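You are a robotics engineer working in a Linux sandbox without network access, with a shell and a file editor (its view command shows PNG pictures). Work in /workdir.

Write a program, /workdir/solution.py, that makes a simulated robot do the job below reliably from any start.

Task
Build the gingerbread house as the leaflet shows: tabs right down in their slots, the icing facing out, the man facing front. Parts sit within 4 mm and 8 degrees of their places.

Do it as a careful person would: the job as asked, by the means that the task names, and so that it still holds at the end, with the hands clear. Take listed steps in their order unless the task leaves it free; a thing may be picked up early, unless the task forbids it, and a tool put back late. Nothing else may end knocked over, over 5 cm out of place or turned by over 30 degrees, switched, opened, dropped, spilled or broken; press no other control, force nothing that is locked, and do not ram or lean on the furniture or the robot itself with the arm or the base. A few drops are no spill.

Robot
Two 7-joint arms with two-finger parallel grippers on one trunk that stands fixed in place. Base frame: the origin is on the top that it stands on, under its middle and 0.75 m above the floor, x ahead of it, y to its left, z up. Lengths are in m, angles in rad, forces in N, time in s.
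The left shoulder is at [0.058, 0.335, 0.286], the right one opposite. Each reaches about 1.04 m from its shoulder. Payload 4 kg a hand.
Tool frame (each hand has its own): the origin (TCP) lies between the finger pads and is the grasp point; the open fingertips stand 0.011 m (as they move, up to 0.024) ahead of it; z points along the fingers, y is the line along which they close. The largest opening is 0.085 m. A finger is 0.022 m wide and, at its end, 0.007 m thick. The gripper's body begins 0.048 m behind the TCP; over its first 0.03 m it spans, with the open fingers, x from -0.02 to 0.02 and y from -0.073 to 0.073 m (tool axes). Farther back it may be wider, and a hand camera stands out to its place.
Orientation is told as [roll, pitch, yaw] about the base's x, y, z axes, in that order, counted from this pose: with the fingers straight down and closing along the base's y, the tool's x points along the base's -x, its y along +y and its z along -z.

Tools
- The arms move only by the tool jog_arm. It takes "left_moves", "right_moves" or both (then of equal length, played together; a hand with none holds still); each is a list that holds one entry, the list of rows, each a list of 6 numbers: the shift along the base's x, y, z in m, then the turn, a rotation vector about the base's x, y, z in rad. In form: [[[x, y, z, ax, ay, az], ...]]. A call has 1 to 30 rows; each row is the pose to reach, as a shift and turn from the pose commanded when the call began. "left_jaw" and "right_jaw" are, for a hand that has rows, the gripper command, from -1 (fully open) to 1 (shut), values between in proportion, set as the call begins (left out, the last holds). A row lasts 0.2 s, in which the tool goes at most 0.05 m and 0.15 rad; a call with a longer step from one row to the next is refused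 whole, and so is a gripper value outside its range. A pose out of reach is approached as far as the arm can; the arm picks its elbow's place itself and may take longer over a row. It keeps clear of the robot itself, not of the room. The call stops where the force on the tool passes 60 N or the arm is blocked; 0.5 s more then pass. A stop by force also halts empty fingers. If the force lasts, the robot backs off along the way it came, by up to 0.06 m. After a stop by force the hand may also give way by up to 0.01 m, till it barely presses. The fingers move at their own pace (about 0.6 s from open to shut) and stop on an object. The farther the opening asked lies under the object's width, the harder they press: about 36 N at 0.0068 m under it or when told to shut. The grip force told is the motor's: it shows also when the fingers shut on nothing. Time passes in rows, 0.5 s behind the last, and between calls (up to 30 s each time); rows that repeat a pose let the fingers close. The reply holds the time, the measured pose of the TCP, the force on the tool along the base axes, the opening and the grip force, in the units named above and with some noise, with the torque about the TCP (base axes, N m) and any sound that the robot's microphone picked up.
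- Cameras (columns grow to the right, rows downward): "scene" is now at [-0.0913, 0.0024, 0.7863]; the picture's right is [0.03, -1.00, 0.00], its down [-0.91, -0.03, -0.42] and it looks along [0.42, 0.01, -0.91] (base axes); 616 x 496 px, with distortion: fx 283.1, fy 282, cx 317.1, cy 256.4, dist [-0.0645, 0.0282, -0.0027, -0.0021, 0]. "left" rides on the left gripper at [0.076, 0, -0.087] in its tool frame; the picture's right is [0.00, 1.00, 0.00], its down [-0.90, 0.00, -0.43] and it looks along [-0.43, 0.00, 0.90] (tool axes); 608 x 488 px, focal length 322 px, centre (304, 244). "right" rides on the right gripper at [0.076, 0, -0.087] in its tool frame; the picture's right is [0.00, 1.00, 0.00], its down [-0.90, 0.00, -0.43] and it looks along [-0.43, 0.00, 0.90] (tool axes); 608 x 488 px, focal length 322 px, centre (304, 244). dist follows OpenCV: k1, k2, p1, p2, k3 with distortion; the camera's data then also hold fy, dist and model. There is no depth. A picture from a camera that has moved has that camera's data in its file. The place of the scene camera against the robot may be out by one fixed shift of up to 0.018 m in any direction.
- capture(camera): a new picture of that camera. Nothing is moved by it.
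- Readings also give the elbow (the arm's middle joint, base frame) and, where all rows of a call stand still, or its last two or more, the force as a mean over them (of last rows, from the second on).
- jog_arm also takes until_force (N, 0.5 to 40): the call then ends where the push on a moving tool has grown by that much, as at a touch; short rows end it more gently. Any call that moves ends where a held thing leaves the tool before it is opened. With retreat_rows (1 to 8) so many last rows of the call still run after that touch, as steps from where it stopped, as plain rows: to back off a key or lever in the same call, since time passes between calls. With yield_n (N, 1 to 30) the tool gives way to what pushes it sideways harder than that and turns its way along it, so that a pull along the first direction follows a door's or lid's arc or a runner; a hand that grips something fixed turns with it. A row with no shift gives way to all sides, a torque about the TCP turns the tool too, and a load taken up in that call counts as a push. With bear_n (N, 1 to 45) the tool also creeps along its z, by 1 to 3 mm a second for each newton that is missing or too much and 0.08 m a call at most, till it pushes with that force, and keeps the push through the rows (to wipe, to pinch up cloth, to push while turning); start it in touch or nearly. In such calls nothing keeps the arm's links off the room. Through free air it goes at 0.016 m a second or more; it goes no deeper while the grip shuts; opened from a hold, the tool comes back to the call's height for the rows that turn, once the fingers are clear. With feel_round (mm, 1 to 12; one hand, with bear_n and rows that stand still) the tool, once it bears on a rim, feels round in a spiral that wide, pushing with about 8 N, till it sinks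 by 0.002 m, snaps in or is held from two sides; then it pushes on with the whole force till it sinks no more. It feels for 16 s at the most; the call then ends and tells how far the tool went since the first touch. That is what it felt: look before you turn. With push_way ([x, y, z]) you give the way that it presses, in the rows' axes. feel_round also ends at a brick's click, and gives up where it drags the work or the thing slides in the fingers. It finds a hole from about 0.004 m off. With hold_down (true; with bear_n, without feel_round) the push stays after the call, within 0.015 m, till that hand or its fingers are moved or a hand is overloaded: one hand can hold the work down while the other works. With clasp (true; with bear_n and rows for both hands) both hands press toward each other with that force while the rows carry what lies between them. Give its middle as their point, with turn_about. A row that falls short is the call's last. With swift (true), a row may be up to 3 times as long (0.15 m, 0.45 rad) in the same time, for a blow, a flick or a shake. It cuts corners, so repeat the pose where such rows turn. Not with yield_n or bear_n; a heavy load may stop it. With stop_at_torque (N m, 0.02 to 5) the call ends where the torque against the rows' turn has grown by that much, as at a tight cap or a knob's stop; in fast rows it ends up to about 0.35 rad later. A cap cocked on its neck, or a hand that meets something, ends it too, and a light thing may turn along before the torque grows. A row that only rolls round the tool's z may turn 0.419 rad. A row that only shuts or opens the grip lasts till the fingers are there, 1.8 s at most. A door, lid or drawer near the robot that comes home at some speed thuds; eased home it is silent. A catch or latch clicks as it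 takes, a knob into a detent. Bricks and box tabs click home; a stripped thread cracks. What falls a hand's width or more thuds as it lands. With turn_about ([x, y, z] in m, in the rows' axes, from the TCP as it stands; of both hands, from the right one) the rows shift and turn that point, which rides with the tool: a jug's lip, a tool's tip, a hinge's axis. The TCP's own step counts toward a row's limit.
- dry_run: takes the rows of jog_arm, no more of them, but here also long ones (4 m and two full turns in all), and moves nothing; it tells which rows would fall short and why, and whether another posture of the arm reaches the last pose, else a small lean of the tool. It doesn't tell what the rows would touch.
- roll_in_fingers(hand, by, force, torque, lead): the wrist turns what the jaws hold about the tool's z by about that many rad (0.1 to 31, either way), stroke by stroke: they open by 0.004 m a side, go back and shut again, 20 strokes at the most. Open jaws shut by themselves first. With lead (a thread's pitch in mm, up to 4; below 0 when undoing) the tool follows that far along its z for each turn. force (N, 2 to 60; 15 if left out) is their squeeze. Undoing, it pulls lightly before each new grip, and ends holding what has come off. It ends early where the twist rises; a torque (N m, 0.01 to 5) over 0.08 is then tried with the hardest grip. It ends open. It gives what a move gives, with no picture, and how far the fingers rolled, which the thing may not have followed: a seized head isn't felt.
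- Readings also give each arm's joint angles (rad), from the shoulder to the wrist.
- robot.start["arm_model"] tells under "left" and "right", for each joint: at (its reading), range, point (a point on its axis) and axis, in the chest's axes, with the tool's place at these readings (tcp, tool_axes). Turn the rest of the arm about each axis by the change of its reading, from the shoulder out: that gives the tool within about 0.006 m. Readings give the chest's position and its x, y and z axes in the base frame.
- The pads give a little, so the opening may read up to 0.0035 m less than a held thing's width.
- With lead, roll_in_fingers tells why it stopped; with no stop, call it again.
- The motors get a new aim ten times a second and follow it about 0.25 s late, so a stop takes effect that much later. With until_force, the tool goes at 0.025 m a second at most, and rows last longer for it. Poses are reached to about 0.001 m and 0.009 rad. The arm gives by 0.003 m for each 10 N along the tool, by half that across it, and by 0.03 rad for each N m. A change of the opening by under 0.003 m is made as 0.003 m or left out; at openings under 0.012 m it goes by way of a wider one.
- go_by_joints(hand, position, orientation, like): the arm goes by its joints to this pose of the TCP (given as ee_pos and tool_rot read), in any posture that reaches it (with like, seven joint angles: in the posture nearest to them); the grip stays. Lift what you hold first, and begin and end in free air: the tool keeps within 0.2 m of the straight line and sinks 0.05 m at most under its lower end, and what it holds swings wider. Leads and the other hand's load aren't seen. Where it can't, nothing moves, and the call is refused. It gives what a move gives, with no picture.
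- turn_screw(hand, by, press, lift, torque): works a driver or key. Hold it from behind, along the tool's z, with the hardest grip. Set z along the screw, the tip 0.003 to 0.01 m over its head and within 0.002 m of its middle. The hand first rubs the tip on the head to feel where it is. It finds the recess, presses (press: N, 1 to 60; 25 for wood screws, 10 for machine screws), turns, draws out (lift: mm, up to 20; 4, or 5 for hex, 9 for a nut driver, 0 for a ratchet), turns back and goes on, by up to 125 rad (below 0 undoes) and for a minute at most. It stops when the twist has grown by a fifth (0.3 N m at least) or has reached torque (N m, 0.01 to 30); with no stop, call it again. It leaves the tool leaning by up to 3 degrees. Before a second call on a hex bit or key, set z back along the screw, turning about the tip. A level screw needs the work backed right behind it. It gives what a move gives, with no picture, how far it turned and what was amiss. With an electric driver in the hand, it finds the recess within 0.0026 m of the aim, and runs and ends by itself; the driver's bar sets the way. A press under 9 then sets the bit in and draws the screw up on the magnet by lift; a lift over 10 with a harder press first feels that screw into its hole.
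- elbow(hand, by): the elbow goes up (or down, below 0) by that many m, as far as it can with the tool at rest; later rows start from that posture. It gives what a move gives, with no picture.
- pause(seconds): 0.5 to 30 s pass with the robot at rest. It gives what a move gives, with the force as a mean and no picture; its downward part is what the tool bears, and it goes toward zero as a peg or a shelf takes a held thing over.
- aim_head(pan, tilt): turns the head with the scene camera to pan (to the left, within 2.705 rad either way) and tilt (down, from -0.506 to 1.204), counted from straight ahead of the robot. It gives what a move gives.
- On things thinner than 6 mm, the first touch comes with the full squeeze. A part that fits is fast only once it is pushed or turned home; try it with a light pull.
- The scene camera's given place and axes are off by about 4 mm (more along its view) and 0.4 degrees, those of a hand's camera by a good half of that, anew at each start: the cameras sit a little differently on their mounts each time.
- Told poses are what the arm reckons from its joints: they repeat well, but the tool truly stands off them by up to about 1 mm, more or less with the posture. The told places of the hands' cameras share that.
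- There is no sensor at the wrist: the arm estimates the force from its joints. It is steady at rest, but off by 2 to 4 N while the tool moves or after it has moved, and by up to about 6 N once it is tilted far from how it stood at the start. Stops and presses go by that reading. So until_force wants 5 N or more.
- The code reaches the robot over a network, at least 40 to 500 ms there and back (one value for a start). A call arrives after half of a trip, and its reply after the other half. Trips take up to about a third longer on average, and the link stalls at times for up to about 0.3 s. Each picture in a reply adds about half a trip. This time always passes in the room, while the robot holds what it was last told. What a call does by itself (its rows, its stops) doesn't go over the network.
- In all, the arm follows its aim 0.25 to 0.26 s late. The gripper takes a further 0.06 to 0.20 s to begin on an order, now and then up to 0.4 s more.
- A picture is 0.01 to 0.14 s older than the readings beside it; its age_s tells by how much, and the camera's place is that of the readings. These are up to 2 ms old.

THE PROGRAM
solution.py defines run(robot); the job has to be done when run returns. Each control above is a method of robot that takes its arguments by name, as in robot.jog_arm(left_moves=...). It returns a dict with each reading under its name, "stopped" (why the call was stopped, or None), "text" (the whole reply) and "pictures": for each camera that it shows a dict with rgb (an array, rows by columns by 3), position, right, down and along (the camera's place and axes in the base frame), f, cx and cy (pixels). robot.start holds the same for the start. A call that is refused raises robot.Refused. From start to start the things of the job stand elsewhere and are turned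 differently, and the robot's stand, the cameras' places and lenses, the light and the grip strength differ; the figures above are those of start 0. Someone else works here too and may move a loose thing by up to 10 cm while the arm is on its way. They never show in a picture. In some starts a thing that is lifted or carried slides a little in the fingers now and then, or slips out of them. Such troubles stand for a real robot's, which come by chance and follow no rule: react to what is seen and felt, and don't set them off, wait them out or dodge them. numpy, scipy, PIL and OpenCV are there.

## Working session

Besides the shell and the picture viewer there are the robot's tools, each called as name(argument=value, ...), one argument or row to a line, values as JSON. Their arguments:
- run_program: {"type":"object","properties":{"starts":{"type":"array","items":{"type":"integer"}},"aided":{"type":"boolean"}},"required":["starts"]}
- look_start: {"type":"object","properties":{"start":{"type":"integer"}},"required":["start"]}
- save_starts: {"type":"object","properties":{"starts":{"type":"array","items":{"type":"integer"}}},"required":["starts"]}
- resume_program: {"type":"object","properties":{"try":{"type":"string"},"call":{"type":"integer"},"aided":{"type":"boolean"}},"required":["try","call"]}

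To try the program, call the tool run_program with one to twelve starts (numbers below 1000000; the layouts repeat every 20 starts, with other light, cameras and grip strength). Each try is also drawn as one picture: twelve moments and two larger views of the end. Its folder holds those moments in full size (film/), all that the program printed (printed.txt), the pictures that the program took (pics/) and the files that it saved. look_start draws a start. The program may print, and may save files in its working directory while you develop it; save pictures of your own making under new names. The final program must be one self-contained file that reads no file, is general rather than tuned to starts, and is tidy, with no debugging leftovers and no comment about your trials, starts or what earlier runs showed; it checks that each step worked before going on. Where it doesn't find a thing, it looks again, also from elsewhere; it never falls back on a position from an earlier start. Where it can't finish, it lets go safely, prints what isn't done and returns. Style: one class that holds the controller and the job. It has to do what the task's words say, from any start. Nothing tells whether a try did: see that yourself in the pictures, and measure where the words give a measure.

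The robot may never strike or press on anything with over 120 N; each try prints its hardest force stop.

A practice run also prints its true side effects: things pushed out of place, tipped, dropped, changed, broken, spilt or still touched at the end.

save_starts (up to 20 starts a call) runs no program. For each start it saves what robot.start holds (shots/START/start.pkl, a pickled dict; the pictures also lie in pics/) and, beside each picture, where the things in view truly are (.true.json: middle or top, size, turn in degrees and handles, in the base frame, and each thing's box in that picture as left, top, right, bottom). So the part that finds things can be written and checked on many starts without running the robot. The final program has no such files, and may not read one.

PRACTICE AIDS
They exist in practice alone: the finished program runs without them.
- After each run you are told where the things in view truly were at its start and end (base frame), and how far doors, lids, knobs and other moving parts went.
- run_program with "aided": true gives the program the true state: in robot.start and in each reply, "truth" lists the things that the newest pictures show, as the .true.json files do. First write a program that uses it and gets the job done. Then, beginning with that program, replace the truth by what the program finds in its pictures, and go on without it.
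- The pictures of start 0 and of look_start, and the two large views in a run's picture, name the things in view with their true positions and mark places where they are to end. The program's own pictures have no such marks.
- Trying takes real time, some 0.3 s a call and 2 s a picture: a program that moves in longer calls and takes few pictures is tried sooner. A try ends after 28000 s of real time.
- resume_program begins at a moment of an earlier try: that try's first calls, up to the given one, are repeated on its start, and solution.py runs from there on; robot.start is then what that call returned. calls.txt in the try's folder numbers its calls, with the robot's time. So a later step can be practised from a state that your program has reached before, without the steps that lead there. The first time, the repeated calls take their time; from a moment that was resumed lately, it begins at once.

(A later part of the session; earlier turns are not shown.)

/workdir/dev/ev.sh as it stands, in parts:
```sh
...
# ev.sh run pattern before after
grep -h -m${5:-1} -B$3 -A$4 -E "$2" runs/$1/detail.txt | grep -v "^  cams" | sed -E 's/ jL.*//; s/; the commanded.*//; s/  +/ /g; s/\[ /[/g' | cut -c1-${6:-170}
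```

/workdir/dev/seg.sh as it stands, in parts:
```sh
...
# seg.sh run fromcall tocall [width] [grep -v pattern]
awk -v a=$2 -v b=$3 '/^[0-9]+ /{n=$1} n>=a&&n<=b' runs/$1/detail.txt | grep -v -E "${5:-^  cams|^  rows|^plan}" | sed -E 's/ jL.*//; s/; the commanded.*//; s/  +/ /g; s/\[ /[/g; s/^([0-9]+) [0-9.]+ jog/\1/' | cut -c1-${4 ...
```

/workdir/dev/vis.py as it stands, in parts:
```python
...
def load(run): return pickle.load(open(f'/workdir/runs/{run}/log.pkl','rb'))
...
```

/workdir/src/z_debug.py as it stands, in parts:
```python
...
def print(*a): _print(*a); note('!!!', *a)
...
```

```bash
cd /workdir; awk '/^===== candy/{c=1} c' runs/035_start200/detail.txt | grep -v -E "^  cams" | sed -E 's/ jL.*//; s/; the commanded.*//; s/  +/ /g; s/\[ /[/g; s/^([0-9]+) [0-9.]+ jog/\1/' | cut -c1-170 | sed -n '17,30p'; grep -E "^PIN|^INSPECT candy|^GRIP candy" runs/035_start200/detail.txt | cut -c1-170; for r in runs/035*; do awk '/^===== candy/{c=1} /^===== lolli/{c=0} c&&/^[0-9]+ /&&/ w 0.01[0-9]+ /{for(i=1;i<=NF;i++) if($i=="w") printf "%s/%s ", $(i+1)*1000, $(i+2)} END{print ""}' $r/detail.txt | cut -c1-110; done; grep -h "^INSPECT candy" runs/035*/detail.txt | cut -c20- | tr '\n' '|'
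```

```text
187 15 l [-7.5 39.6 169.8] F [-0.1, 0.0, -0.1] w 0.0087 0.0 stopped in row 9 (left hand): the held thing left the tool
188 1 l [-7.5 39.6 169.7] F [0.1, -0.5, 0.8] w 0.0212 0.0 
189 2 l [-8. 39.4 210.6] F [0.3, -0.3, 0.3] w 0.0212 0.1 
!!! candy stick: it has slipped out of the fingers
190 12 r [-260.7 -500.2 250.3] F [0.4, 0.2, 0.2] w 0.0851 0.1 
191 8 l [-70.1 49.5 200.4] F [-1.1, -1.1, 0.7] w 0.0851 0.1 
193 10 l [110.4 39.8 199.5] F [-0.9, -1.2, 0.0] w 0.0851 0.1 
195 9 l [270.3 -60.6 170.3] F [-0.1, 0.3, 0.4] w 0.0851 0.1 
197 11 l [99.8 -9.7 199.5] F [0.3, 0.5, -0.1] w 0.0851 0.1 
200 14 l [0.6 40.4 240.5] F [0.7, -1.7, 0.3] w 0.0851 0.0 
203 14 l [-100.4 20.4 219.7] F [0.7, -0.5, 0.3] w 0.0851 0.0 
 fit 110 9 candy stick m 0.02/12 moved [-0.19 2.93 1.54 0.01 -0.96 0.26] at [256.55 -172.03 -10.48 0.01 -0.2 -1.38]
 fit 111 9 candy stick m 0.22/243 moved [-1.49 1.99 0.41 0.02 3.35 0.01] off [-1.7 5.02 1.97 -7.05 -3.58 40.69]
 fit 112 9 candy stick m 0.29/317 moved [-0.22 2.02 1.89 -0.03 0.91 -0.78] off [-3.67 7.12 2.34 11.55 4.16 40.31]
GRIP candy stick left 15.6/22.2
PIN 0 candy stick m 0.46/512 (array([  1.,  11., 116.]), 'up', array([0., 0., 1.])) TRUE? [] 16.7
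PIN 1 candy stick m 0.39/705 (array([  1.,  11., 116.]), 'up', array([-0., -0.,  1.])) TRUE? [] 20.6
GRIP candy stick left 16.1/21.8
INSPECT candy stick 0.7 0.2 m 0.41/207
15.6/22.2 15.6/22.5 14.7/17.8 16.1/21.8 16.1/21.9 16.1/22.6 16.1/21.9 16.1/22.2 
16.1/24.4 16.1/24.5 16.1/24.4 16.1/24.1 16.1/24.0 
15.6/23.9 15.6/23.2 15.6/23.4 15.6/23.7 15.6/23.7 
15.6/19.9 15.6/20.3 15.6/19.7 15.6/20.5 15.6/20.1 
16/18.6 15.7/18.5 15.7/18.0 15.7/18.5 15.7/18.3 
16.1/19.5 16.1/19.9 16.1/19.6 16.1/19.7 16.1/20.2 
15.6/23.6 15.6/24.0 15.6/23.7 15.6/23.2 15.6/23.5 
16/23.9 16/24.2 16/23.4 16/24.0 16/23.4 
15.1/17.0 15.1/16.8 15.1/16.7 15.1/17.5 15.1/18.0 
16.1/18.3 16.1/18.1 16.1/18.6 16.1/18.0 16.1/17.7 16.1/19.1 
10.3/0.1 16.1/16.6 16.1/17.1 16.1/17.0 16.1/16.7 16.1/16.3 16.1/17.1 16.1/16.6 16.1/16.1 16.1/16.6 16.1/16.8 1
16.1/19.7 16.1/20.2 16.1/20.1 16.1/20.5 16.1/19.8 
 0.7 0.2 m 0.41/207| 0.7 0.3 m 0.39/194| 1.4 0.1 m 0.38/190| 1.6 0.0 m 0.35/175| 1.3 0.2 m 0.38/191| 0.3 0.0 m 0.42/209| 1.1 0.4 m 0.39/193| 1.1 0.3 m 0.39/196| 0.4 0.1 m 0.41/203| 0.3 0.2 m 0.38/189| 0.3 0.2 m 0.39/196|
```

```bash
cd /workdir; for r in runs/035*; do echo -n "${r#runs/035_start} "; grep -E "^(=====|INSPECT lolli|REVIEW lolli)" $r/detail.txt | awk '/^===== lolli/{printf " | "} /^INSPECT/{printf "%s ", $4} /^REVIEW/{printf " R%s", $4} END{print ""}'; done; grep -h "^REVIEW" runs/035*/detail.txt | awk '{n=$2; i=3; if($3=="gable"||$3=="stick"){i=4}; if($i>m[n])m[n]=$i; if($(i+1)>a[n])a[n]=$(i+1)} END{for(k in m) print k, m[k], a[k]}'; for r in runs/035*; do awk -v r=${r#runs/035_start} '/^=====/{if(p) s=s" "p":"($NF-c); p=substr($2,1,3); c=$NF} END{print r, s}' $r/detail.txt; done
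```

```text
200  | 5.5 5.3 1.1  | 0.3  R0.6 R0.8
204  | 5.1 5.6 1.2  | 0.2  R0.7 R0.5
208  | 1.1  | 0.5  R0.5 R0.1
211  | 5.0 5.0 4.8 4.1 0.9  | 5.0 0.3  R0.4 R0.3
212  | 5.4 5.0 4.7 0.6  | 6.0 5.3 5.5 5.8 4.7 1.2  R0.8 R0.5
213  | 5.6 1.4 5.2 1.0  | 7.1 5.1 2.0 0.4  R0.2 R1.2
214  | 0.7  | 0.3  R0.2 R0.4
215  | 4.9 5.8 5.3 5.3 1.7 5.2 5.8 4.3 1.6  | 5.8 5.2 5.0 5.1 1.2  R7.2 R0.9 | 6.6 5.4 5.7 5.0 0.9 
216  | 5.5 0.4  | 5.8 5.2 5.0 4.8 5.0 0.6  R0.6 R0.7
217  | 5.5 5.0 5.3 5.0 1.7 1.4  | 5.5 1.1  R0.1 R0.2
218 
219  | 2.9 4.8 5.6 5.3 5.5 0.4  | 5.7 5.9 1.6 5.3 2.8 5.8 5.1 5.0 5.5 1.1  R0.4 R0.8
fir 1.8 2.6
window 1.2 0.8
lollipop 3.3 7.2
candy 1.5 0.3
wall 1.2 1.0
roof 1.6 0.6
man 0.7 0.8
door 0.7 0.6
200  win:26 doo:26 wal:30 wal:30 roo:24 roo:20 can:47 lol:51 lol:32 man:21 fir:16
204  win:22 doo:26 wal:20 wal:30 roo:22 roo:20 can:19 lol:51 lol:36 man:21 fir:16
208  win:24 doo:24 wal:32 wal:32 roo:24 roo:20 can:19 lol:33 lol:23 man:19 fir:18
211  win:16 doo:24 wal:32 wal:32 roo:24 roo:20 can:19 lol:81 lol:32 man:23 fir:18
212  win:16 doo:26 wal:34 wal:34 roo:24 roo:20 can:19 lol:58 lol:86 man:21 fir:18
213  win:22 doo:24 wal:32 wal:32 roo:24 roo:20 can:19 lol:62 lol:64 man:21 fir:18
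214  win:16 doo:24 wal:32 wal:32 roo:24 roo:20 can:19 lol:33 lol:24 man:19 fir:18
215  win:22 doo:26 wal:32 wal:32 roo:24 roo:20 can:19 lol:111 lol:77 man:21 fir:16 fir:38
216  win:26 doo:24 wal:32 wal:32 roo:24 roo:20 can:19 lol:32 lol:104 man:23 fir:16
217  win:24 doo:26 wal:32 wal:32 roo:24 roo:20 can:20 lol:86 lol:40 man:19 fir:18
218  win:16 doo:24 wal:30 wal:20 roo:20 roo:24
219  win:24 doo:24 wal:32 wal:32 roo:24 roo:20 can:19 lol:86 lol:139 man:19 fir:18
```

```bash
cd /workdir; tail -14 runs/035_start218/detail.txt | grep -v -E "^  cams" | sed -E 's/ jL.*//; s/; the commanded.*//; s/  +/ /g; s/\[ /[/g; s/^([0-9]+) [0-9.]+ jog/\1/' | cut -c1-190; grep -n -A16 "^def candy_stick" src/a_vision.py; python3 - <<'E'
import json,glob
f=sorted(glob.glob('shots/*/pics/*scene*.true.json'))[0]
d=json.load(open(f)); d=d if isinstance(d,list) else d.get('things',d)
for t in d:
    if any(k in t['name'] for k in ('ground','board','stick')): print({k:v for k,v in t.items() if k not in('box',)})
E
```

```text
 rows 0 6164 6132
 fit 394 [254, 255] candy stick m 0.30/128 moved [0.16 0.01 0.1 -0. 0.1 -0.01] off [0.95 0.4 7.02 0.09 -0.05 0.15]
522 3 l [-0.4 67.9 163.6] F [1.3, 0.8, 0.7] w 0.0161 15.9 
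!!! candy stick: it does not go into its place
523 12 r [-260.7 -500.3 250.4] F [0.1, 0.8, 0.3] w 0.0851 0.1 
524 19 l [193.8 -190.7 166.4] F [0.9, 1.4, 0.0] w 0.0161 16.4 left hand out of reach, approached as far as the arm can: row 16 (row 16: joint 4 at its end (1 is at the shoulder); short by 0.
525 19 lU [201.8 -202. 15.9] F [-0.1, 0.8, 3.6] w 0.0161 16.4 
SEATED candy stick [210.83 158.22 -117.96 -0.59 -0.47 -107.06]
526 1 l [201.7 -201.6 15.9] F [1.1, 0.6, 3.5] w 0.0209 0.0 
527 5 l [203.3 -202.5 76.2] F [1.9, 0.4, 0.5] w 0.0209 0.0 
528 18 l [202.5 -200.7 119.4] F [-1.1, -1.2, -1.4] w 0.0209 0.0 left hand out of reach, approached as far as the arm can: row 2 (row 2: joint 4 at its end (1 is at the shoulder); short by 0.
!!! a move through free air did not arrive
!!! Not done: candy stick, lollipop, lollipop, man, fir, fir
182:def candy_stick():
183-    shape = plate(oblong(0, 8, 140, 16), thickness=16, ink=RED)
184-    points, tangents, _ = trace([(-70, 8), (70, 8)], 0, 1.0)
185-    edges = [mark(points[::step], side * tangents[::step], 0 * Y, ink, 8)
186-             for side in (-1, 1) for ink, step in ((RED, 2), (PALE, 6))]
187-    around = np.array([(0, y, z) for y, z in arc(0, 0, 1, pieces=48)[1:]])
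188-    for side in (-1, 1):
189-        stripes_end, cap = ((around * 8 + (side * x, 0, 8)) * MM for x in (68.5, 70))
190-        edges.append(table(stripes_end, side * np.cross(around, X), around, 0 * Y, 0.3, 0, RED))
191-        edges.append(rim(cap, np.cross(around, X), around, side * X, PALE))
192-    core = grid(np.linspace(-68, 68, 35), (-3, 3), (11,))
193-    probes = [table(core * MM, core * (1, 5, 1) * MM, 0 * Y, RED)]
194-    for side, inset in product((-1, 1), range(0, 20, 2)):
195-        ring = around[inset // 2 % 6::6]
196-        on, beyond = ((ring * 7.5 + (side * x, 0, 8)) * MM for x in (68 - inset, 70 + inset))
197-        probes.append(table(on, beyond, ring, RED))
198-    shape.edges, shape.probes = np.vstack(edges), np.vstack(probes)
{'name': 'candy stick', 'centre': [0.713, 0.113, 0.02], 'size': [0.14, 0.016, 0.016], 'yaw': 42.0, 'tilt': 13, 'foot_top_z': [0.01, 0.029]}
{'name': 'gingerbread ground', 'centre': [0.407, 0.053, 0.019], 'size': [0.25, 0.2, 0.014], 'yaw': 45.0, 'tilt': 0, 'foot_top_z': [0.012, 0.026]}
{'name': 'gingerbread work board', 'centre': [0.435, 0.032, 0.013], 'size': [0.86, 0.35, 0.026], 'yaw': 45.0, 'tilt': 0, 'foot_top_z': [0.0, 0.026]}
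```

```bash
cd /workdir; ls; wc -l src/*.py solution.py; cat build.py
```

```text
__pycache__
build.py
detail.txt
dev
m0.png
m1.png
m2.png
pics
runs
shots
solution.py
src
start0
tab.py
   570 src/a_vision.py
   982 src/b_job.py
   112 src/z_debug.py
  1664 solution.py
  3328 total
import sys
s=open('/workdir/src/a_vision.py').read()+open('/workdir/src/b_job.py').read()
open('/workdir/dev/sol.py','w').write(s)
if len(sys.argv)>1:
    d=open('/workdir/src/z_debug.py').read()
    if len(sys.argv)>2: d=d.replace('#HOOK',sys.argv[2])
    s+=d
open('/workdir/solution.py','w').write(s)
```

```bash
cd /workdir; sed -n 1,520p src/b_job.py
```

```text
# ---------------------------------------------------------------- the arms

HANDS = ("left", "right")
OTHER = {"left": "right", "right": "left"}
SHOULDERS = {"left": np.array([0.058, 0.335, 0.286]), "right": np.array([0.058, -0.335, 0.286])}
WRIST = np.array([0, 0, -0.31])
PINCH = pose((0, 0, 0.0175))
ELBOW_IN, ELBOW_OUT = [0.3, 0.5, 0, 1.2, 0, 1.4, -0.7], [-0.5, 0.6, -0.3, 1.2, 0.2, 1.4, -0.8]


def posture(hand, tool):
    """A tool pose as its lean from straight down, its heading, its wrist's twist and its reach."""
    axis = np.cross(-Z, tool[:3, 2])
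    lean = unit(axis) * np.arctan2(np.linalg.norm(axis), -tool[2, 2])
    ahead = -(pose(turn=-lean) @ tool)[:3, 0]
    arm = apply(tool, WRIST) - SHOULDERS[hand]
    bearing = np.arctan2(arm[1], arm[0])
    twist = (np.arctan2(ahead[1], ahead[0]) - bearing) % (2 * np.pi) - np.pi
    return Record(lean=lean, heading=bearing + twist + np.pi, twist=twist, reach=np.linalg.norm(arm))


def strain(hand, tool):
    """How awkward a tool pose is for the arm: under 1 it is easy, over 10 it is out of reach."""
    arm = posture(hand, tool)
    return (100 * max(arm.reach - 0.69, 0) + 1000 * max(arm.reach - 0.72, 0.29 - arm.reach, 0)
            + 0.1 * abs(arm.twist) + 20 * max(abs(arm.twist) - 2.6, 0))


def crowding(gap):
    return 0.15 * max(12 - gap / MM, 0) + 2 * max(3 - gap / MM, 0)


def route(hand, *stops, pace=0.045):
    """One tool pose a row through the stops, turning the way that keeps the wrist in its range."""
    rows = []
    for start, end in zip(stops, stops[1:]):
        a, b = posture(hand, start), posture(hand, end)
        angle = np.linalg.norm(b.lean - a.lean + (b.heading - a.heading) * Z)
        count = int(max(np.linalg.norm(end[:3, 3] - start[:3, 3]) / pace, angle / 0.125)) + 1
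        for k in np.arange(1, count + 1) / count:
            rows.append(pose(start[:3, 3] * (1 - k) + end[:3, 3] * k, a.lean * (1 - k) + b.lean * k)
                        @ pose(turn=(a.heading * (1 - k) + b.heading * k) * Z) @ DOWN)
    return rows


def raised(frame, height):
    return pose(height * Z) @ frame


def drawn_back(tool, length):
    return tool @ pose(-length * Z)


def aimed(eye, target, roll=0):
    """The tool pose whose camera stands at the eye and looks at the target, fingers uppermost."""
    along = unit(target - eye)
    down = unit(Z - along * along[2])
    camera = pose(eye)
    camera[:3, :3] = np.array([np.cross(down, along), down, along]).T
    return camera @ turned(Z, roll) @ inverse(MOUNT)


# ---------------------------------------------------------------- the leaflet
# The site's frame starts at the middle of the ground's top: x to the right, y to the back, z up.

TAB = 9.0
BOARD, BACK = -12.4 * MM, 0.135
LEAFLET = pose((0, 0.165, BOARD)) @ turned(X, -35)
LYING = turned(X, -90)


def place(x, y, z=-TAB, yaw=0):
    return pose(np.array([x, y, z]) * MM) @ turned(Z, yaw)


def roof_place(side):
    return place(side * 61.7, 22, 54.7 - TAB, side * 90) @ turned(X, -40) @ pose(-3.5 * MM * Y)


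STEPS = [
    ("window gable", place(0, 72, yaw=180)), ("door gable", place(0, -28)),
    ("wall", place(-51, 22, yaw=-90)), ("wall", place(51, 22, yaw=90)),
    ("roof", roof_place(1)), ("roof", roof_place(-1)),
    ("candy stick", place(0, 22, 115 - TAB, 90)),
    ("lollipop", place(103, 30, -10)), ("lollipop", place(-103, 30, -10)),
    ("man", place(-36, -78)), ("fir", place(-92, -68)), ("fir", place(92, -68)),
]


def hold(x, z, width, across=0, under=0.92, firm=3.0):
    """Where the pads pinch a part, its width there, how far under it they close, a firm squeeze."""
    return Record(frame=place(x, 0, z, across), width=width * MM, under=under * MM, firm=firm,
                  edgewise=across != 0)


def edge_hold(x, z, width, across, shared=True):
    """A hold on a lying part's edges; a shared one leaves room for the other hand's usual hold."""
    return Record(frame=place(x, 0, z) @ turned(Y, across), width=width * MM, under=1.2 * MM,
                  firm=2.5 if width < 55 else 5, edgewise=True, shared=shared)


HOLDS = {
    "door gable": hold(0, 103, 8), "window gable": hold(0, 103, 8), "wall": hold(0, 51, 8, under=0.87),
    "roof": hold(8, 65, 7, firm=3.5), "fir": hold(0, 61, 8, under=0.72, firm=2.5),
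    "man": hold(0, 41, 43.2, across=90, under=0.42, firm=1.8), "lollipop": hold(0, 65, 10, firm=2),
    "candy stick": hold(0, 10, 16, under=5.5, firm=10),
}
IN_ITS_HOLE = hold(0, 65, 10, under=0.8, firm=1)
GABLE_EDGES = [edge_hold(0, -4.5, 59.2, 90), edge_hold(0, 125.5, 26, 90, shared=False)]
EDGE_HOLDS = {
    "door gable": GABLE_EDGES, "window gable": GABLE_EDGES,
    "wall": [edge_hold(x, 35.4, 51.6, 0) for x in (-41, 41)]
    + [edge_hold(x, 30.6, 61.2, 0, shared=False) for x in (-15, 0, 15)],
    "roof": [edge_hold(x, 37.3, 73, 0, shared=abs(x) > 30) for x in (-55, -40, -20, 0, 20, 52)],
    "fir": [edge_hold(0, 5, 22.6, 90), edge_hold(0, 19, 50.6, 90), edge_hold(0, 41, 39, 90, shared=False)],
    "man": [edge_hold(0, 12, 34, 90), edge_hold(0, 44.5, 43, 90, shared=False),
            edge_hold(0, 63.5, 22.6, 90, shared=False)],
    "lollipop": [edge_hold(0, 59.8, 26.6, across, shared=across == 90) for across in (90, 45, 135)],
    "candy stick": [],
}
HOLDERS = {"door gable": (84, 10), "window gable": (84, 10), "roof": (174, 10), "wall": (74, 10),
           "fir": (42, 10), "man": (42, 10), "lollipop": (26, 16)}
TWO_FACED = ("fir", "lollipop", "candy stick")
DISC, RIM = 59.8 * MM * Z, 4.5 * MM * Z

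# How far a fit may move a part: three shifts, then three turns.
STANDING = np.array([4 * MM, 4 * MM, 0.2 * MM, 1 * DEG, 1 * DEG, 3 * DEG])
SLIDING = np.array([3 * MM, 0.4 * MM, 3 * MM, 0.4 * DEG, 3 * DEG, 0.4 * DEG])
GLIDING = np.array([3 * MM, 0.1 * MM, 3 * MM, 1e-4, 2 * DEG, 1e-4])
LEANING = np.array([0.3 * MM, 0.3 * MM, 1 * MM, 3 * DEG, 3 * DEG, 4 * DEG])
FREE = np.repeat((3 * MM, 3 * DEG), 3)
STEADY = (1e-5, 1e-5)


class HouseBuilder:
    """Drives the two arms and works through the leaflet."""

    def __init__(self, robot):
        self.robot, self.kit = robot, kit()
        self.tool, self.opening, self.squeeze = {}, {}, {}
        self.mounts = {hand: np.eye(4) for hand in HANDS}
        self.held = dict.fromkeys(HANDS)
        self.ground, self.site, self.told = None, None, ""
        self.parts, self.holders = [], []
        self.read(robot.start)
        self.aim = dict(self.tool)

    # ------------------------------------------------------------ moving

    def read(self, reply):
        for hand, part in self.held.items():
            turn = Rotation.from_euler("xyz", reply[hand + "_tool_rot"]).as_rotvec()
            self.tool[hand] = pose(reply[hand + "_ee_pos"], turn) @ DOWN
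            self.opening[hand] = reply[hand + "_gripper_width"]
            self.squeeze[hand] = reply[hand + "_grasp_force"]
            if part:
                part.pose = self.tool[hand] @ part.seat
        return reply

    def move(self, paths, opening=None, **terms):
        """Plays each hand's tool poses, one a row; the opening is the first hand's. Returns whether they arrived."""
        count = max(map(len, paths.values()))
        for first in range(0, count, 30):
            order, ends = dict(terms), {}
            for hand, path in paths.items():
                some = (path + [path[-1]] * count)[first:min(first + 30, count)]
                order[hand + "_moves"], ends[hand] = [self.rows(hand, some)], some[-1]
            if opening is not None:
                order[next(iter(paths)) + "_jaw"] = float(max(1 - 2 * opening / FULL_OPENING, -1))
            reply = self.read(self.robot.jog_arm(**order))
            self.told = f"{reply['stopped']} {reply['text']}"
            arrived = not reply["stopped"] and "out of reach" not in self.told
            for hand, end in ends.items():
                miss = inverse(end) @ self.tool[hand]
                share = 0.3 if arrived else 1
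                self.aim[hand] = end @ pose(share * miss[:3, 3], share * rotvec(miss))
            if not arrived:
                return False
        return True

    def rows(self, hand, path):
        rows, last = [], np.zeros(3)
        for target in path:
            turn = rotvec(target @ inverse(self.aim[hand]))
            other_way = turn - unit(turn) * 2 * np.pi
            last = min(turn, other_way, key=lambda t: np.linalg.norm(t - last))
            rows.append(np.r_[target[:3, 3] - self.aim[hand][:3, 3], last].tolist())
        return rows

    def way(self, hand, *stops, pace=0.045):
        return route(hand, self.aim[hand], *stops, pace=pace)

    def travel(self, paths, opening=None):
        """A move through free air, which has to arrive."""
        if self.move(paths, opening):
            return
        for hand, part in self.held.items():
            if part and (self.squeeze[hand] < 0.3 or f"({hand} hand): the held thing left" in self.told):
                part.pose = None
                self.release(hand, self.opening[hand] + 0.012, 0.04)
                raise RuntimeError("it has slipped out of the fingers")
        if "meet the other arm" in self.told and not self.held["right"]:
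            if self.move({"right": self.across("right", self.parking("right"))}):
                self.swing("right", self.parking("right"), ELBOW_OUT)
        raise RuntimeError("a move through free air did not arrive")

    def go(self, hand, *stops, pace=0.045, opening=None):
        self.travel({hand: self.way(hand, *stops, pace=pace)}, opening)

    def set_fingers(self, hand, opening, rows=1):
        self.move({hand: [self.aim[hand]] * rows}, opening)

    def feel_down(self, hand, target):
        """Moves the fingers on to a pose till they touch something. Returns how far short they stopped."""
        near = drawn_back(target, 0.028)
        self.move({hand: self.way(hand, near, pace=0.02) + route(hand, near, target, pace=0.0025)}, until_force=6)
        return (inverse(self.tool[hand]) @ target)[2, 3]

    def swing(self, hand, target, like):
        angles = Rotation.from_matrix((target @ DOWN)[:3, :3]).as_euler("xyz")
        self.read(self.robot.go_by_joints(hand=hand, position=target[:3, 3].tolist(),
                                          orientation=angles.tolist(), like=like))
        self.aim[hand] = self.tool[hand]

    def at(self, x, y, z):
        return apply(self.site, (x, y, z))

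    def upright(self, x, y, z, heading, lean=0):
        """The tool over a point of the site, its camera looking along a heading, leaning to the right."""
        return self.site @ pose((x, y, z), lean * DEG * Y) @ turned(Z, heading) @ DOWN

    def watcher_to(self, part, target):
        """The right hand's way to where its camera watches a part at a pose from the front."""
        x, y, z = apply(inverse(self.site) @ target, part.shape.middle)
        close = part.name == "lollipop"
        for limit in np.arange(0.1 if close else 0.02, -0.07, -0.02):
            back, height = (y - 0.23, 0.17) if close else (min(y - 0.28, -0.22), 0.22)
            eye = self.at(np.clip(x, -0.1, limit), back, height)
            tool = aimed(eye, self.at(x, y, z * 0.6 + (0 if close else 0.04)), roll=8)
            if posture("right", tool).reach < 0.715:
                break
        return self.way("right", tool)

    def parking(self, hand):
        return self.upright(0.38, 0.12, 0.3, 90) if hand == "left" else self.upright(-0.26, -0.5, 0.25, 80)

    def over(self, start, end, but):
        """The height of the tallest thing, but one, near the straight way between two points."""
        line = np.linspace(start[:2], end[:2], 30)
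        top = self.site[2, 3]
        for thing in self.things(but):
            points = apply(thing.pose, skeleton(thing.shape))
            if np.linalg.norm(points[:, None, :2] - line, axis=-1).min() < 0.1:
                top = max(top, points[:, 2].max())
        return top

    def across(self, hand, target):
        """A hand's way up, over whatever stands between, and down to a pose."""
        tool, part = self.aim[hand], self.held[hand]
        load = apply(part.seat, skeleton(part.shape)) if part else [fingertip(0) * Z]
        hanging = max(end[2, 3] - apply(end, load)[:, 2].min() for end in (tool, target))
        height = self.over(tool[:3, 3], target[:3, 3], part) + hanging + 0.02
        up, down = (raised(end, max(height - end[2, 3], 0)) for end in (tool, target))
        return self.way(hand, up, down, target)

    def park(self, hand):
        if not self.held[hand] and not np.allclose(self.aim[hand], self.parking(hand), atol=0.03):
            self.travel({hand: self.across(hand, self.parking(hand))}, FULL_OPENING)

    def set_out(self, hand, target, opening=None):
        """Sends a hand to a pose, once the other one, if it is empty, is out of its way."""
        self.park(OTHER[hand])
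        self.travel({hand: self.across(hand, target)}, opening)

    # ------------------------------------------------------------ seeing

    def things(self, but=None):
        known = [self.ground] + self.holders + self.parts
        return [thing for thing in known if thing and thing.pose is not None and thing is not but]

    def look(self, camera):
        """A camera's view. A right hand that offers a part stands behind it, and so is not masked."""
        picture = self.robot.capture(camera=camera)["pictures"][camera]
        hand = camera if camera in HANDS else None
        tools = {camera: self.tool[camera]} if camera == "left" and self.held["right"] else self.tool
        return make_view(picture, hand, tools, self.opening, self.mounts.get(hand))

    def find_ground(self):
        """Finds the ground with the head's camera, then closely with the left hand's."""
        shape = self.kit["ground"]
        self.travel({hand: self.way(hand, raised(tool, max(0.3 - tool[2, 3], 0))) for hand, tool in self.tool.items()})
        anywhere = lattice(grid(np.arange(0.1, 0.9, 0.012), span(0.6, 0.012), (0.018,)),
                           [turned(Z, yaw) @ LYING for yaw in range(0, 180, 9)])
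        for pan, tilt in ((0, 1.1), (0.5, 1.0), (-0.5, 1.0), (0, 0.9)):
            self.read(self.robot.aim_head(pan=pan, tilt=tilt))
            views = [self.look("scene")]
            poses = promising(views, shape, anywhere, 0.7)
            if len(poses) == 0:
                continue
            guess = poses[likeness(views, shape, poses).argmax()]
            x, y, _ = guess[:3, 3] - SHOULDERS["left"]
            bearing = float(np.arctan2(y, x))
            self.swing("left", pose(guess[:3, 3] + 0.24 * Z, (bearing + np.pi) * Z) @ DOWN,
                       [-bearing, 0.3, 0, 1.5, 0, 1.3, 0])
            views = [self.look("left")]
            for reach, yaws in ((0.06, np.ravel(span(9, 4.5) + [[0], [90]])), (0.015, span(5, 1))):
                poses = lattice(guess[:3, 3] + grid(span(reach, reach / 10), span(reach, reach / 10), (0,)),
                                [turned(Z, yaw) @ pose(turn=rotvec(guess)) for yaw in yaws])
                guess = poses[likeness(views, shape, poses).argmax()]
            found = []
            for flip in (0, 180):
                ground = Record(name="ground", shape=shape, pose=guess @ turned(Y, flip))
                fit(views, [ground], [(ground, ground.pose, np.array([5, 2, 5, 5, 30, 5]) * 1e-3)], reach=8)
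                found.append(ground)
            self.ground = max(found, key=lambda ground: ground.match)
            if self.ground.match > 0.5:
                self.site = self.ground.pose @ inverse(LYING) @ pose(6 * MM * Z)
                return views
        raise RuntimeError("the ground was not found")

    def follow_ground(self, views):
        """The ground lies loose: keeps track of it and of the places and parts on it."""
        before = self.ground.pose
        fit([Record(**vars(view)) for view in views], self.things(), [(self.ground, before, GLIDING)])
        change = self.ground.pose @ inverse(before)
        self.site = change @ self.site
        for part in self.parts:
            if part.end is not None:
                part.end = change @ part.end
            if part.done:
                part.pose = change @ part.pose

    def tour(self):
        """Views of the board from all sides, by both hands."""
        views = []
        for left in ((-0.07, 0.05, 0.2, 90, -25), (0.11, 0.04, 0.2, 90, 30), (0.27, -0.06, 0.17, 70, -15)):
            self.set_out("left", self.upright(*left), FULL_OPENING)
            views.append(self.look("left"))
        for left, eye, target in (((0.10, -0.01, 0.2, 10), (-0.04, -0.34, 0.25), (0.18, -0.02, 0.06)),
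                                  ((0.0, 0.04, 0.24, 90), (0.0, -0.3, 0.22), (0.0, 0.0, 0.05)),
                                  ((-0.10, 0.02, 0.22, 170), (-0.14, -0.36, 0.27), (-0.17, -0.04, 0.05))):
            self.travel({"left": self.across("left", self.upright(*left)),
                         "right": self.way("right", aimed(self.at(*eye), self.at(*target), roll=8))})
            views += [self.look(hand) for hand in HANDS]
        return views

    def survey(self):
        """Finds the ground, sets both hand cameras right on it, and finds the parts."""
        views = self.find_ground()
        self.swing("right", self.parking("right"), ELBOW_IN)
        views += self.tour()
        spread = np.array([3 * MM, 2 * MM, 3 * MM, 1e-3, 0.02, 1e-3])
        for reach in (12, 9, 6, 4):
            for view in views:
                view.camera = view.tool @ self.mounts[view.hand] @ MOUNT
            fit(views, [self.ground], [(self.ground, self.ground.pose, spread)], mounts=self.mounts, reach=reach)
        self.site = self.ground.pose @ inverse(LYING) @ pose(6 * MM * Z)
        for name in HOLDS:
            for _ in range([step for step, _ in STEPS].count(name)):
                part = Record(name=name, shape=self.kit[name], hold=HOLDS[name], pose=None, goal=None,
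                              end=None, grip=None, tried=[], done=False)
                self.parts.append(part)
                if self.search(views, part) and name in HOLDERS:
                    width, height = HOLDERS[name]
                    block = plate(oblong(0, height / 2, width, height), thickness=24)
                    self.holders.append(Record(name="holder", shape=block, pose=part.pose))
                part.origin = part.pose

    def search(self, views, part):
        """Looks in the views for a part that stands on the board (the stick lies)."""
        shape, lying = part.shape, part.name == "candy stick"
        part.pose = None
        spots = grid(span(0.5, 0.004), np.arange(-0.26, 0.15, 0.004), (BOARD + 0.4 * MM,))
        if lying:
            spots = promising(views, Record(ink=RED, probes=shape.probes[20:50], middle=shape.middle),
                              self.site @ lattice(spots, [np.eye(4)]), 0.15)
            spots = apply(inverse(self.site), spots[:, :3, 3])
        poses = self.site @ lattice(spots, [turned(Z, yaw) for yaw in (range(0, 180, 6) if lying else (0, 90))])
        for other in self.things():
            if other.name != "holder":
                middles = apply(inverse(other.pose), poses[:, :3] @ np.r_[shape.middle, 1])
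                poses = poses[distance_to(other.shape, middles) > 0.007]
        poses = promising(views, shape, poses, 0.5 if lying else 0.6)
        if part.name not in TWO_FACED:
            poses = np.concatenate([poses, poses @ turned(Z, 180)])
        scores = likeness(views, shape, poses, slant=0 if lying else 0.3)
        if len(poses) == 0 or scores.max() < (0.095 if lying else 0.13):
            return False
        part.pose = poses[scores.argmax()]
        fit(views, self.things(), [(part, part.pose, STANDING)], wobble=STEADY, reach=4)
        return True

    def hunt(self, views, part):
        """Looks for a part that may be anywhere on the board; once without the leaflet's misleading pictures."""
        found = []
        for some in ([short_of(view, *apply(self.site @ LEAFLET, (-X, X))) for view in views], views):
            self.pin_down(some, part, self.likely_poses(some, part), 10 * MM)
            if part.pose is not None and apply(inverse(self.site) @ part.pose, part.shape.middle)[1] < BACK:
                found.append(part.pose)
        part.pose = None
        if found:
            self.best_fit(views, part, found, None, FREE * 1e-3, (5,), wobble=STEADY)

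    def likely_poses(self, views, part):
        """The poses in which a part would best match the views, for each way it may lie, lean or stand."""
        shape = part.shape
        fresh = [unexplained(view, self.things(part), shape.ink) for view in views]
        speck = Record(ink=shape.ink, middle=0 * Z, probes=table(grid(*[span(0.006, 0.012)] * 3), 0 * Z, 0 * Z, shape.ink))
        spots = grid(span(0.5, 0.007), np.arange(-0.26, BACK, 0.007), (BOARD,))
        spots[(np.abs(spots[:, :2]) < self.ground.shape.high[::2]).all(1), 2] = 0
        seeds = [place @ turned(Z, yaw) for place in (part.origin, part.end) if place is not None
                 for yaw in (0, 45, 90, 135)]
        for tilt, spin in [(-90, 0), (90, 0), *product(span(66, 22), (0, 90, 180, 270))]:
            stance = turned(X, tilt) @ turned(Y, spin) @ pose(-shape.middle)
            lift = 4 * MM - apply(stance, np.insert(shape.outline, 1, 0, axis=1))[:, 2].min()
            places = promising(views, speck, self.site @ lattice(spots + lift * Z, [np.eye(4)]), 0.4)
            poses = (places[:, None] @ [turned(Z, yaw) @ stance for yaw in range(0, 360, 12)]).reshape(-1, 4, 4)
            for count, keep in ((12, 3000), (150, 1 if spin or tilt % 90 else 8)):
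                poses = poses[np.argsort(-likeness(fresh, sketch(shape, count), poses, slant=0))[:keep]]
            seeds += list(poses)
        return seeds

    def pin_down(self, views, part, seeds, size):
        """Measures a part that is roughly in one of some poses. Its pose is None if it does not show there."""
        shape = part.shape
        fresh = [unexplained(view, self.things(part), shape.ink) for view in views]
        for count in (100, 250, 250):
            guesses = [seeds[0], *climb(fresh, sketch(shape, count), np.array(seeds), size)]
            self.best_fit(views, part, guesses, None, FREE, (5,), wobble=STEADY)
            seeds = [part.pose @ about(shape.middle, turned(axis, angle))
                     for axis, angle in [(X, 0), (X, 180), (Z, 180), *product([Y], range(20, 360, 20))]]
            size /= 2
        if not self.shows(part):
            part.pose = None
        elif part.name == "candy stick":
            _, y, z = part.pose[2, :3]
            part.pose = part.pose @ about(shape.middle, turned(X, -np.arctan2(y, z) / DEG))

    # ------------------------------------------------------------ planning a grip

    def clearance(self, tool, opening, but, beside=None):
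        """The least gap between a hand and the board, the leaflet, any thing but one, or a hand beside it."""
        points = apply(tool, np.vstack(hand_boxes(opening)))
        gap = min(points[:, 2].min() - self.site[2, 3] - BOARD + 4 * MM,
                  -apply(inverse(self.site @ LEAFLET), points)[:, 1].max())
        for thing in self.things(but):
            if np.linalg.norm(thing.pose[:3, 3] - tool[:3, 3]) < 0.35:
                gap = min(gap, distance_to(thing.shape, apply(inverse(thing.pose), points)).min())
        if beside:
            points = apply(inverse(self.tool[beside]), points)
            for box in hand_boxes(self.opening[beside]):
                gap = min(gap, np.maximum(box.min(0) - points, points - box.max(0)).max(1).min())
        return gap

    def plan(self, part):
        """A grip (the left tool in the part's frame) that is clear and easy at both ends of the way, if any."""
        stick, width = part.name == "candy stick", part.hold.width
        leans = (0,) if stick or part.name == "roof" else span(36, 12)
        shifts, rolls = (span(0.036, 0.012), span(30, 15)) if stick else ((0,), (0,))
        flips = (0, 180) if stick or part.name in TWO_FACED and part.pose[2, 2] < 0.8 else (0,)
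        options = []
        for side, lean, shift, roll, flip in product((0, 180), leans, shifts, rolls, flips):
            grip = (pose(shift * X) @ part.hold.frame @ turned(Y, lean) @ turned(Z, side)
                    @ DOWN @ inverse(PINCH))
            start = part.pose @ about(part.shape.middle, turned(X, roll))
            end = self.site @ part.goal @ turned(Z, flip)
            cost = abs(lean) / 30 + abs(roll) / 20 + abs(shift) / 0.02
            cost += sum(strain("left", tool) for tool in (start @ grip, raised(start @ grip, 0.06), end @ grip))
            if (start @ grip)[2, 2] < -0.6:
                options.append(Record(cost=cost, grip=grip, start=start, end=end))
        best = None
        for option in sorted(options, key=lambda option: option.cost):
            if best and option.cost > best.cost:
                break
            option.gaps = (self.clearance(option.start @ option.grip, width + 0.014, part, self.held["right"] and "right"),
                           self.clearance(option.end @ option.grip, width + 0.006, part))
            option.cost += sum(map(crowding, option.gaps))
            if best is None or option.cost < best.cost:
                best = option
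        return best if best and best.gaps[0] > -2 * MM and best.cost < 60 else None

    def plan_by_edges(self, part):
        """The hand and grip to lift a lying part, if any; best is one by which the right hand can offer it."""
        upper_face, options = turned(Z, 180 * (part.pose[2, 1] > 0)), []
        for hand, hold, side in product(HANDS, EDGE_HOLDS[part.name], (0, 180)):
            grip = drawn_back(upper_face @ hold.frame @ turned(X, -90) @ turned(Z, side),
                              fingertip(hold.width) - part.shape.high[1])
            tool, offers = part.pose @ grip, hand == "right" and hold.shared
            gap = self.clearance(drawn_back(tool, 2 * MM), min(hold.width + 0.008, FULL_OPENING), part)
            cost = strain(hand, tool) + strain(hand, raised(tool, 0.07)) + crowding(gap + 3 * MM)
            cost += np.linalg.norm(hold.frame[:3, 3] - part.shape.middle) / 0.05
            cost += sum(4 * (hand == tried.hand) + 2 * (hold is tried.hold) for tried in part.tried)
            cost += strain(hand, self.offering(inverse(grip))) * 3 if offers else 6
            if gap > -2 * MM and cost < 40:
                options.append(Record(cost=cost, hand=hand, hold=hold, grip=grip, offers=offers, gap=gap))
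        return min(options, key=lambda option: option.cost, default=None)

    def room(self, part, poses):
        """For each of some poses, how freely the part would lie there."""
        points = np.array([apply(place, skeleton(part.shape)) for place in poses])
        return sum(np.minimum(distance_to(thing.shape, apply(inverse(thing.pose), points)).min(1), 0.025)
                   * (1 if thing.name in ("ground", "holder") else 5) for thing in self.things(part))

    # ------------------------------------------------------------ a part that has fallen

    def offering(self, seat):
        """The right tool's pose in which a part so seated stands upright in front of the house."""
        tool = self.site @ turned(Z, 55 - np.arctan2(seat[2, 1], seat[2, 0]) / DEG) @ inverse(seat)
        tool[:3, 3] = self.at(-0.03, -0.14, 0.19)
        return tool

    def look_closely(self, hand, part, grip):
        """Brings a hand over a lying part, and measures it again on the way down."""
        self.set_out(hand, drawn_back(part.pose @ grip, 0.08), FULL_OPENING)
        views = [self.look(hand)]
        self.go(hand, drawn_back(part.pose @ grip, 0.04))
        views.append(self.look(hand))
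        spread = FREE * (0.5, 0.15, 0.5, 0.2, 1, 0.2)
```

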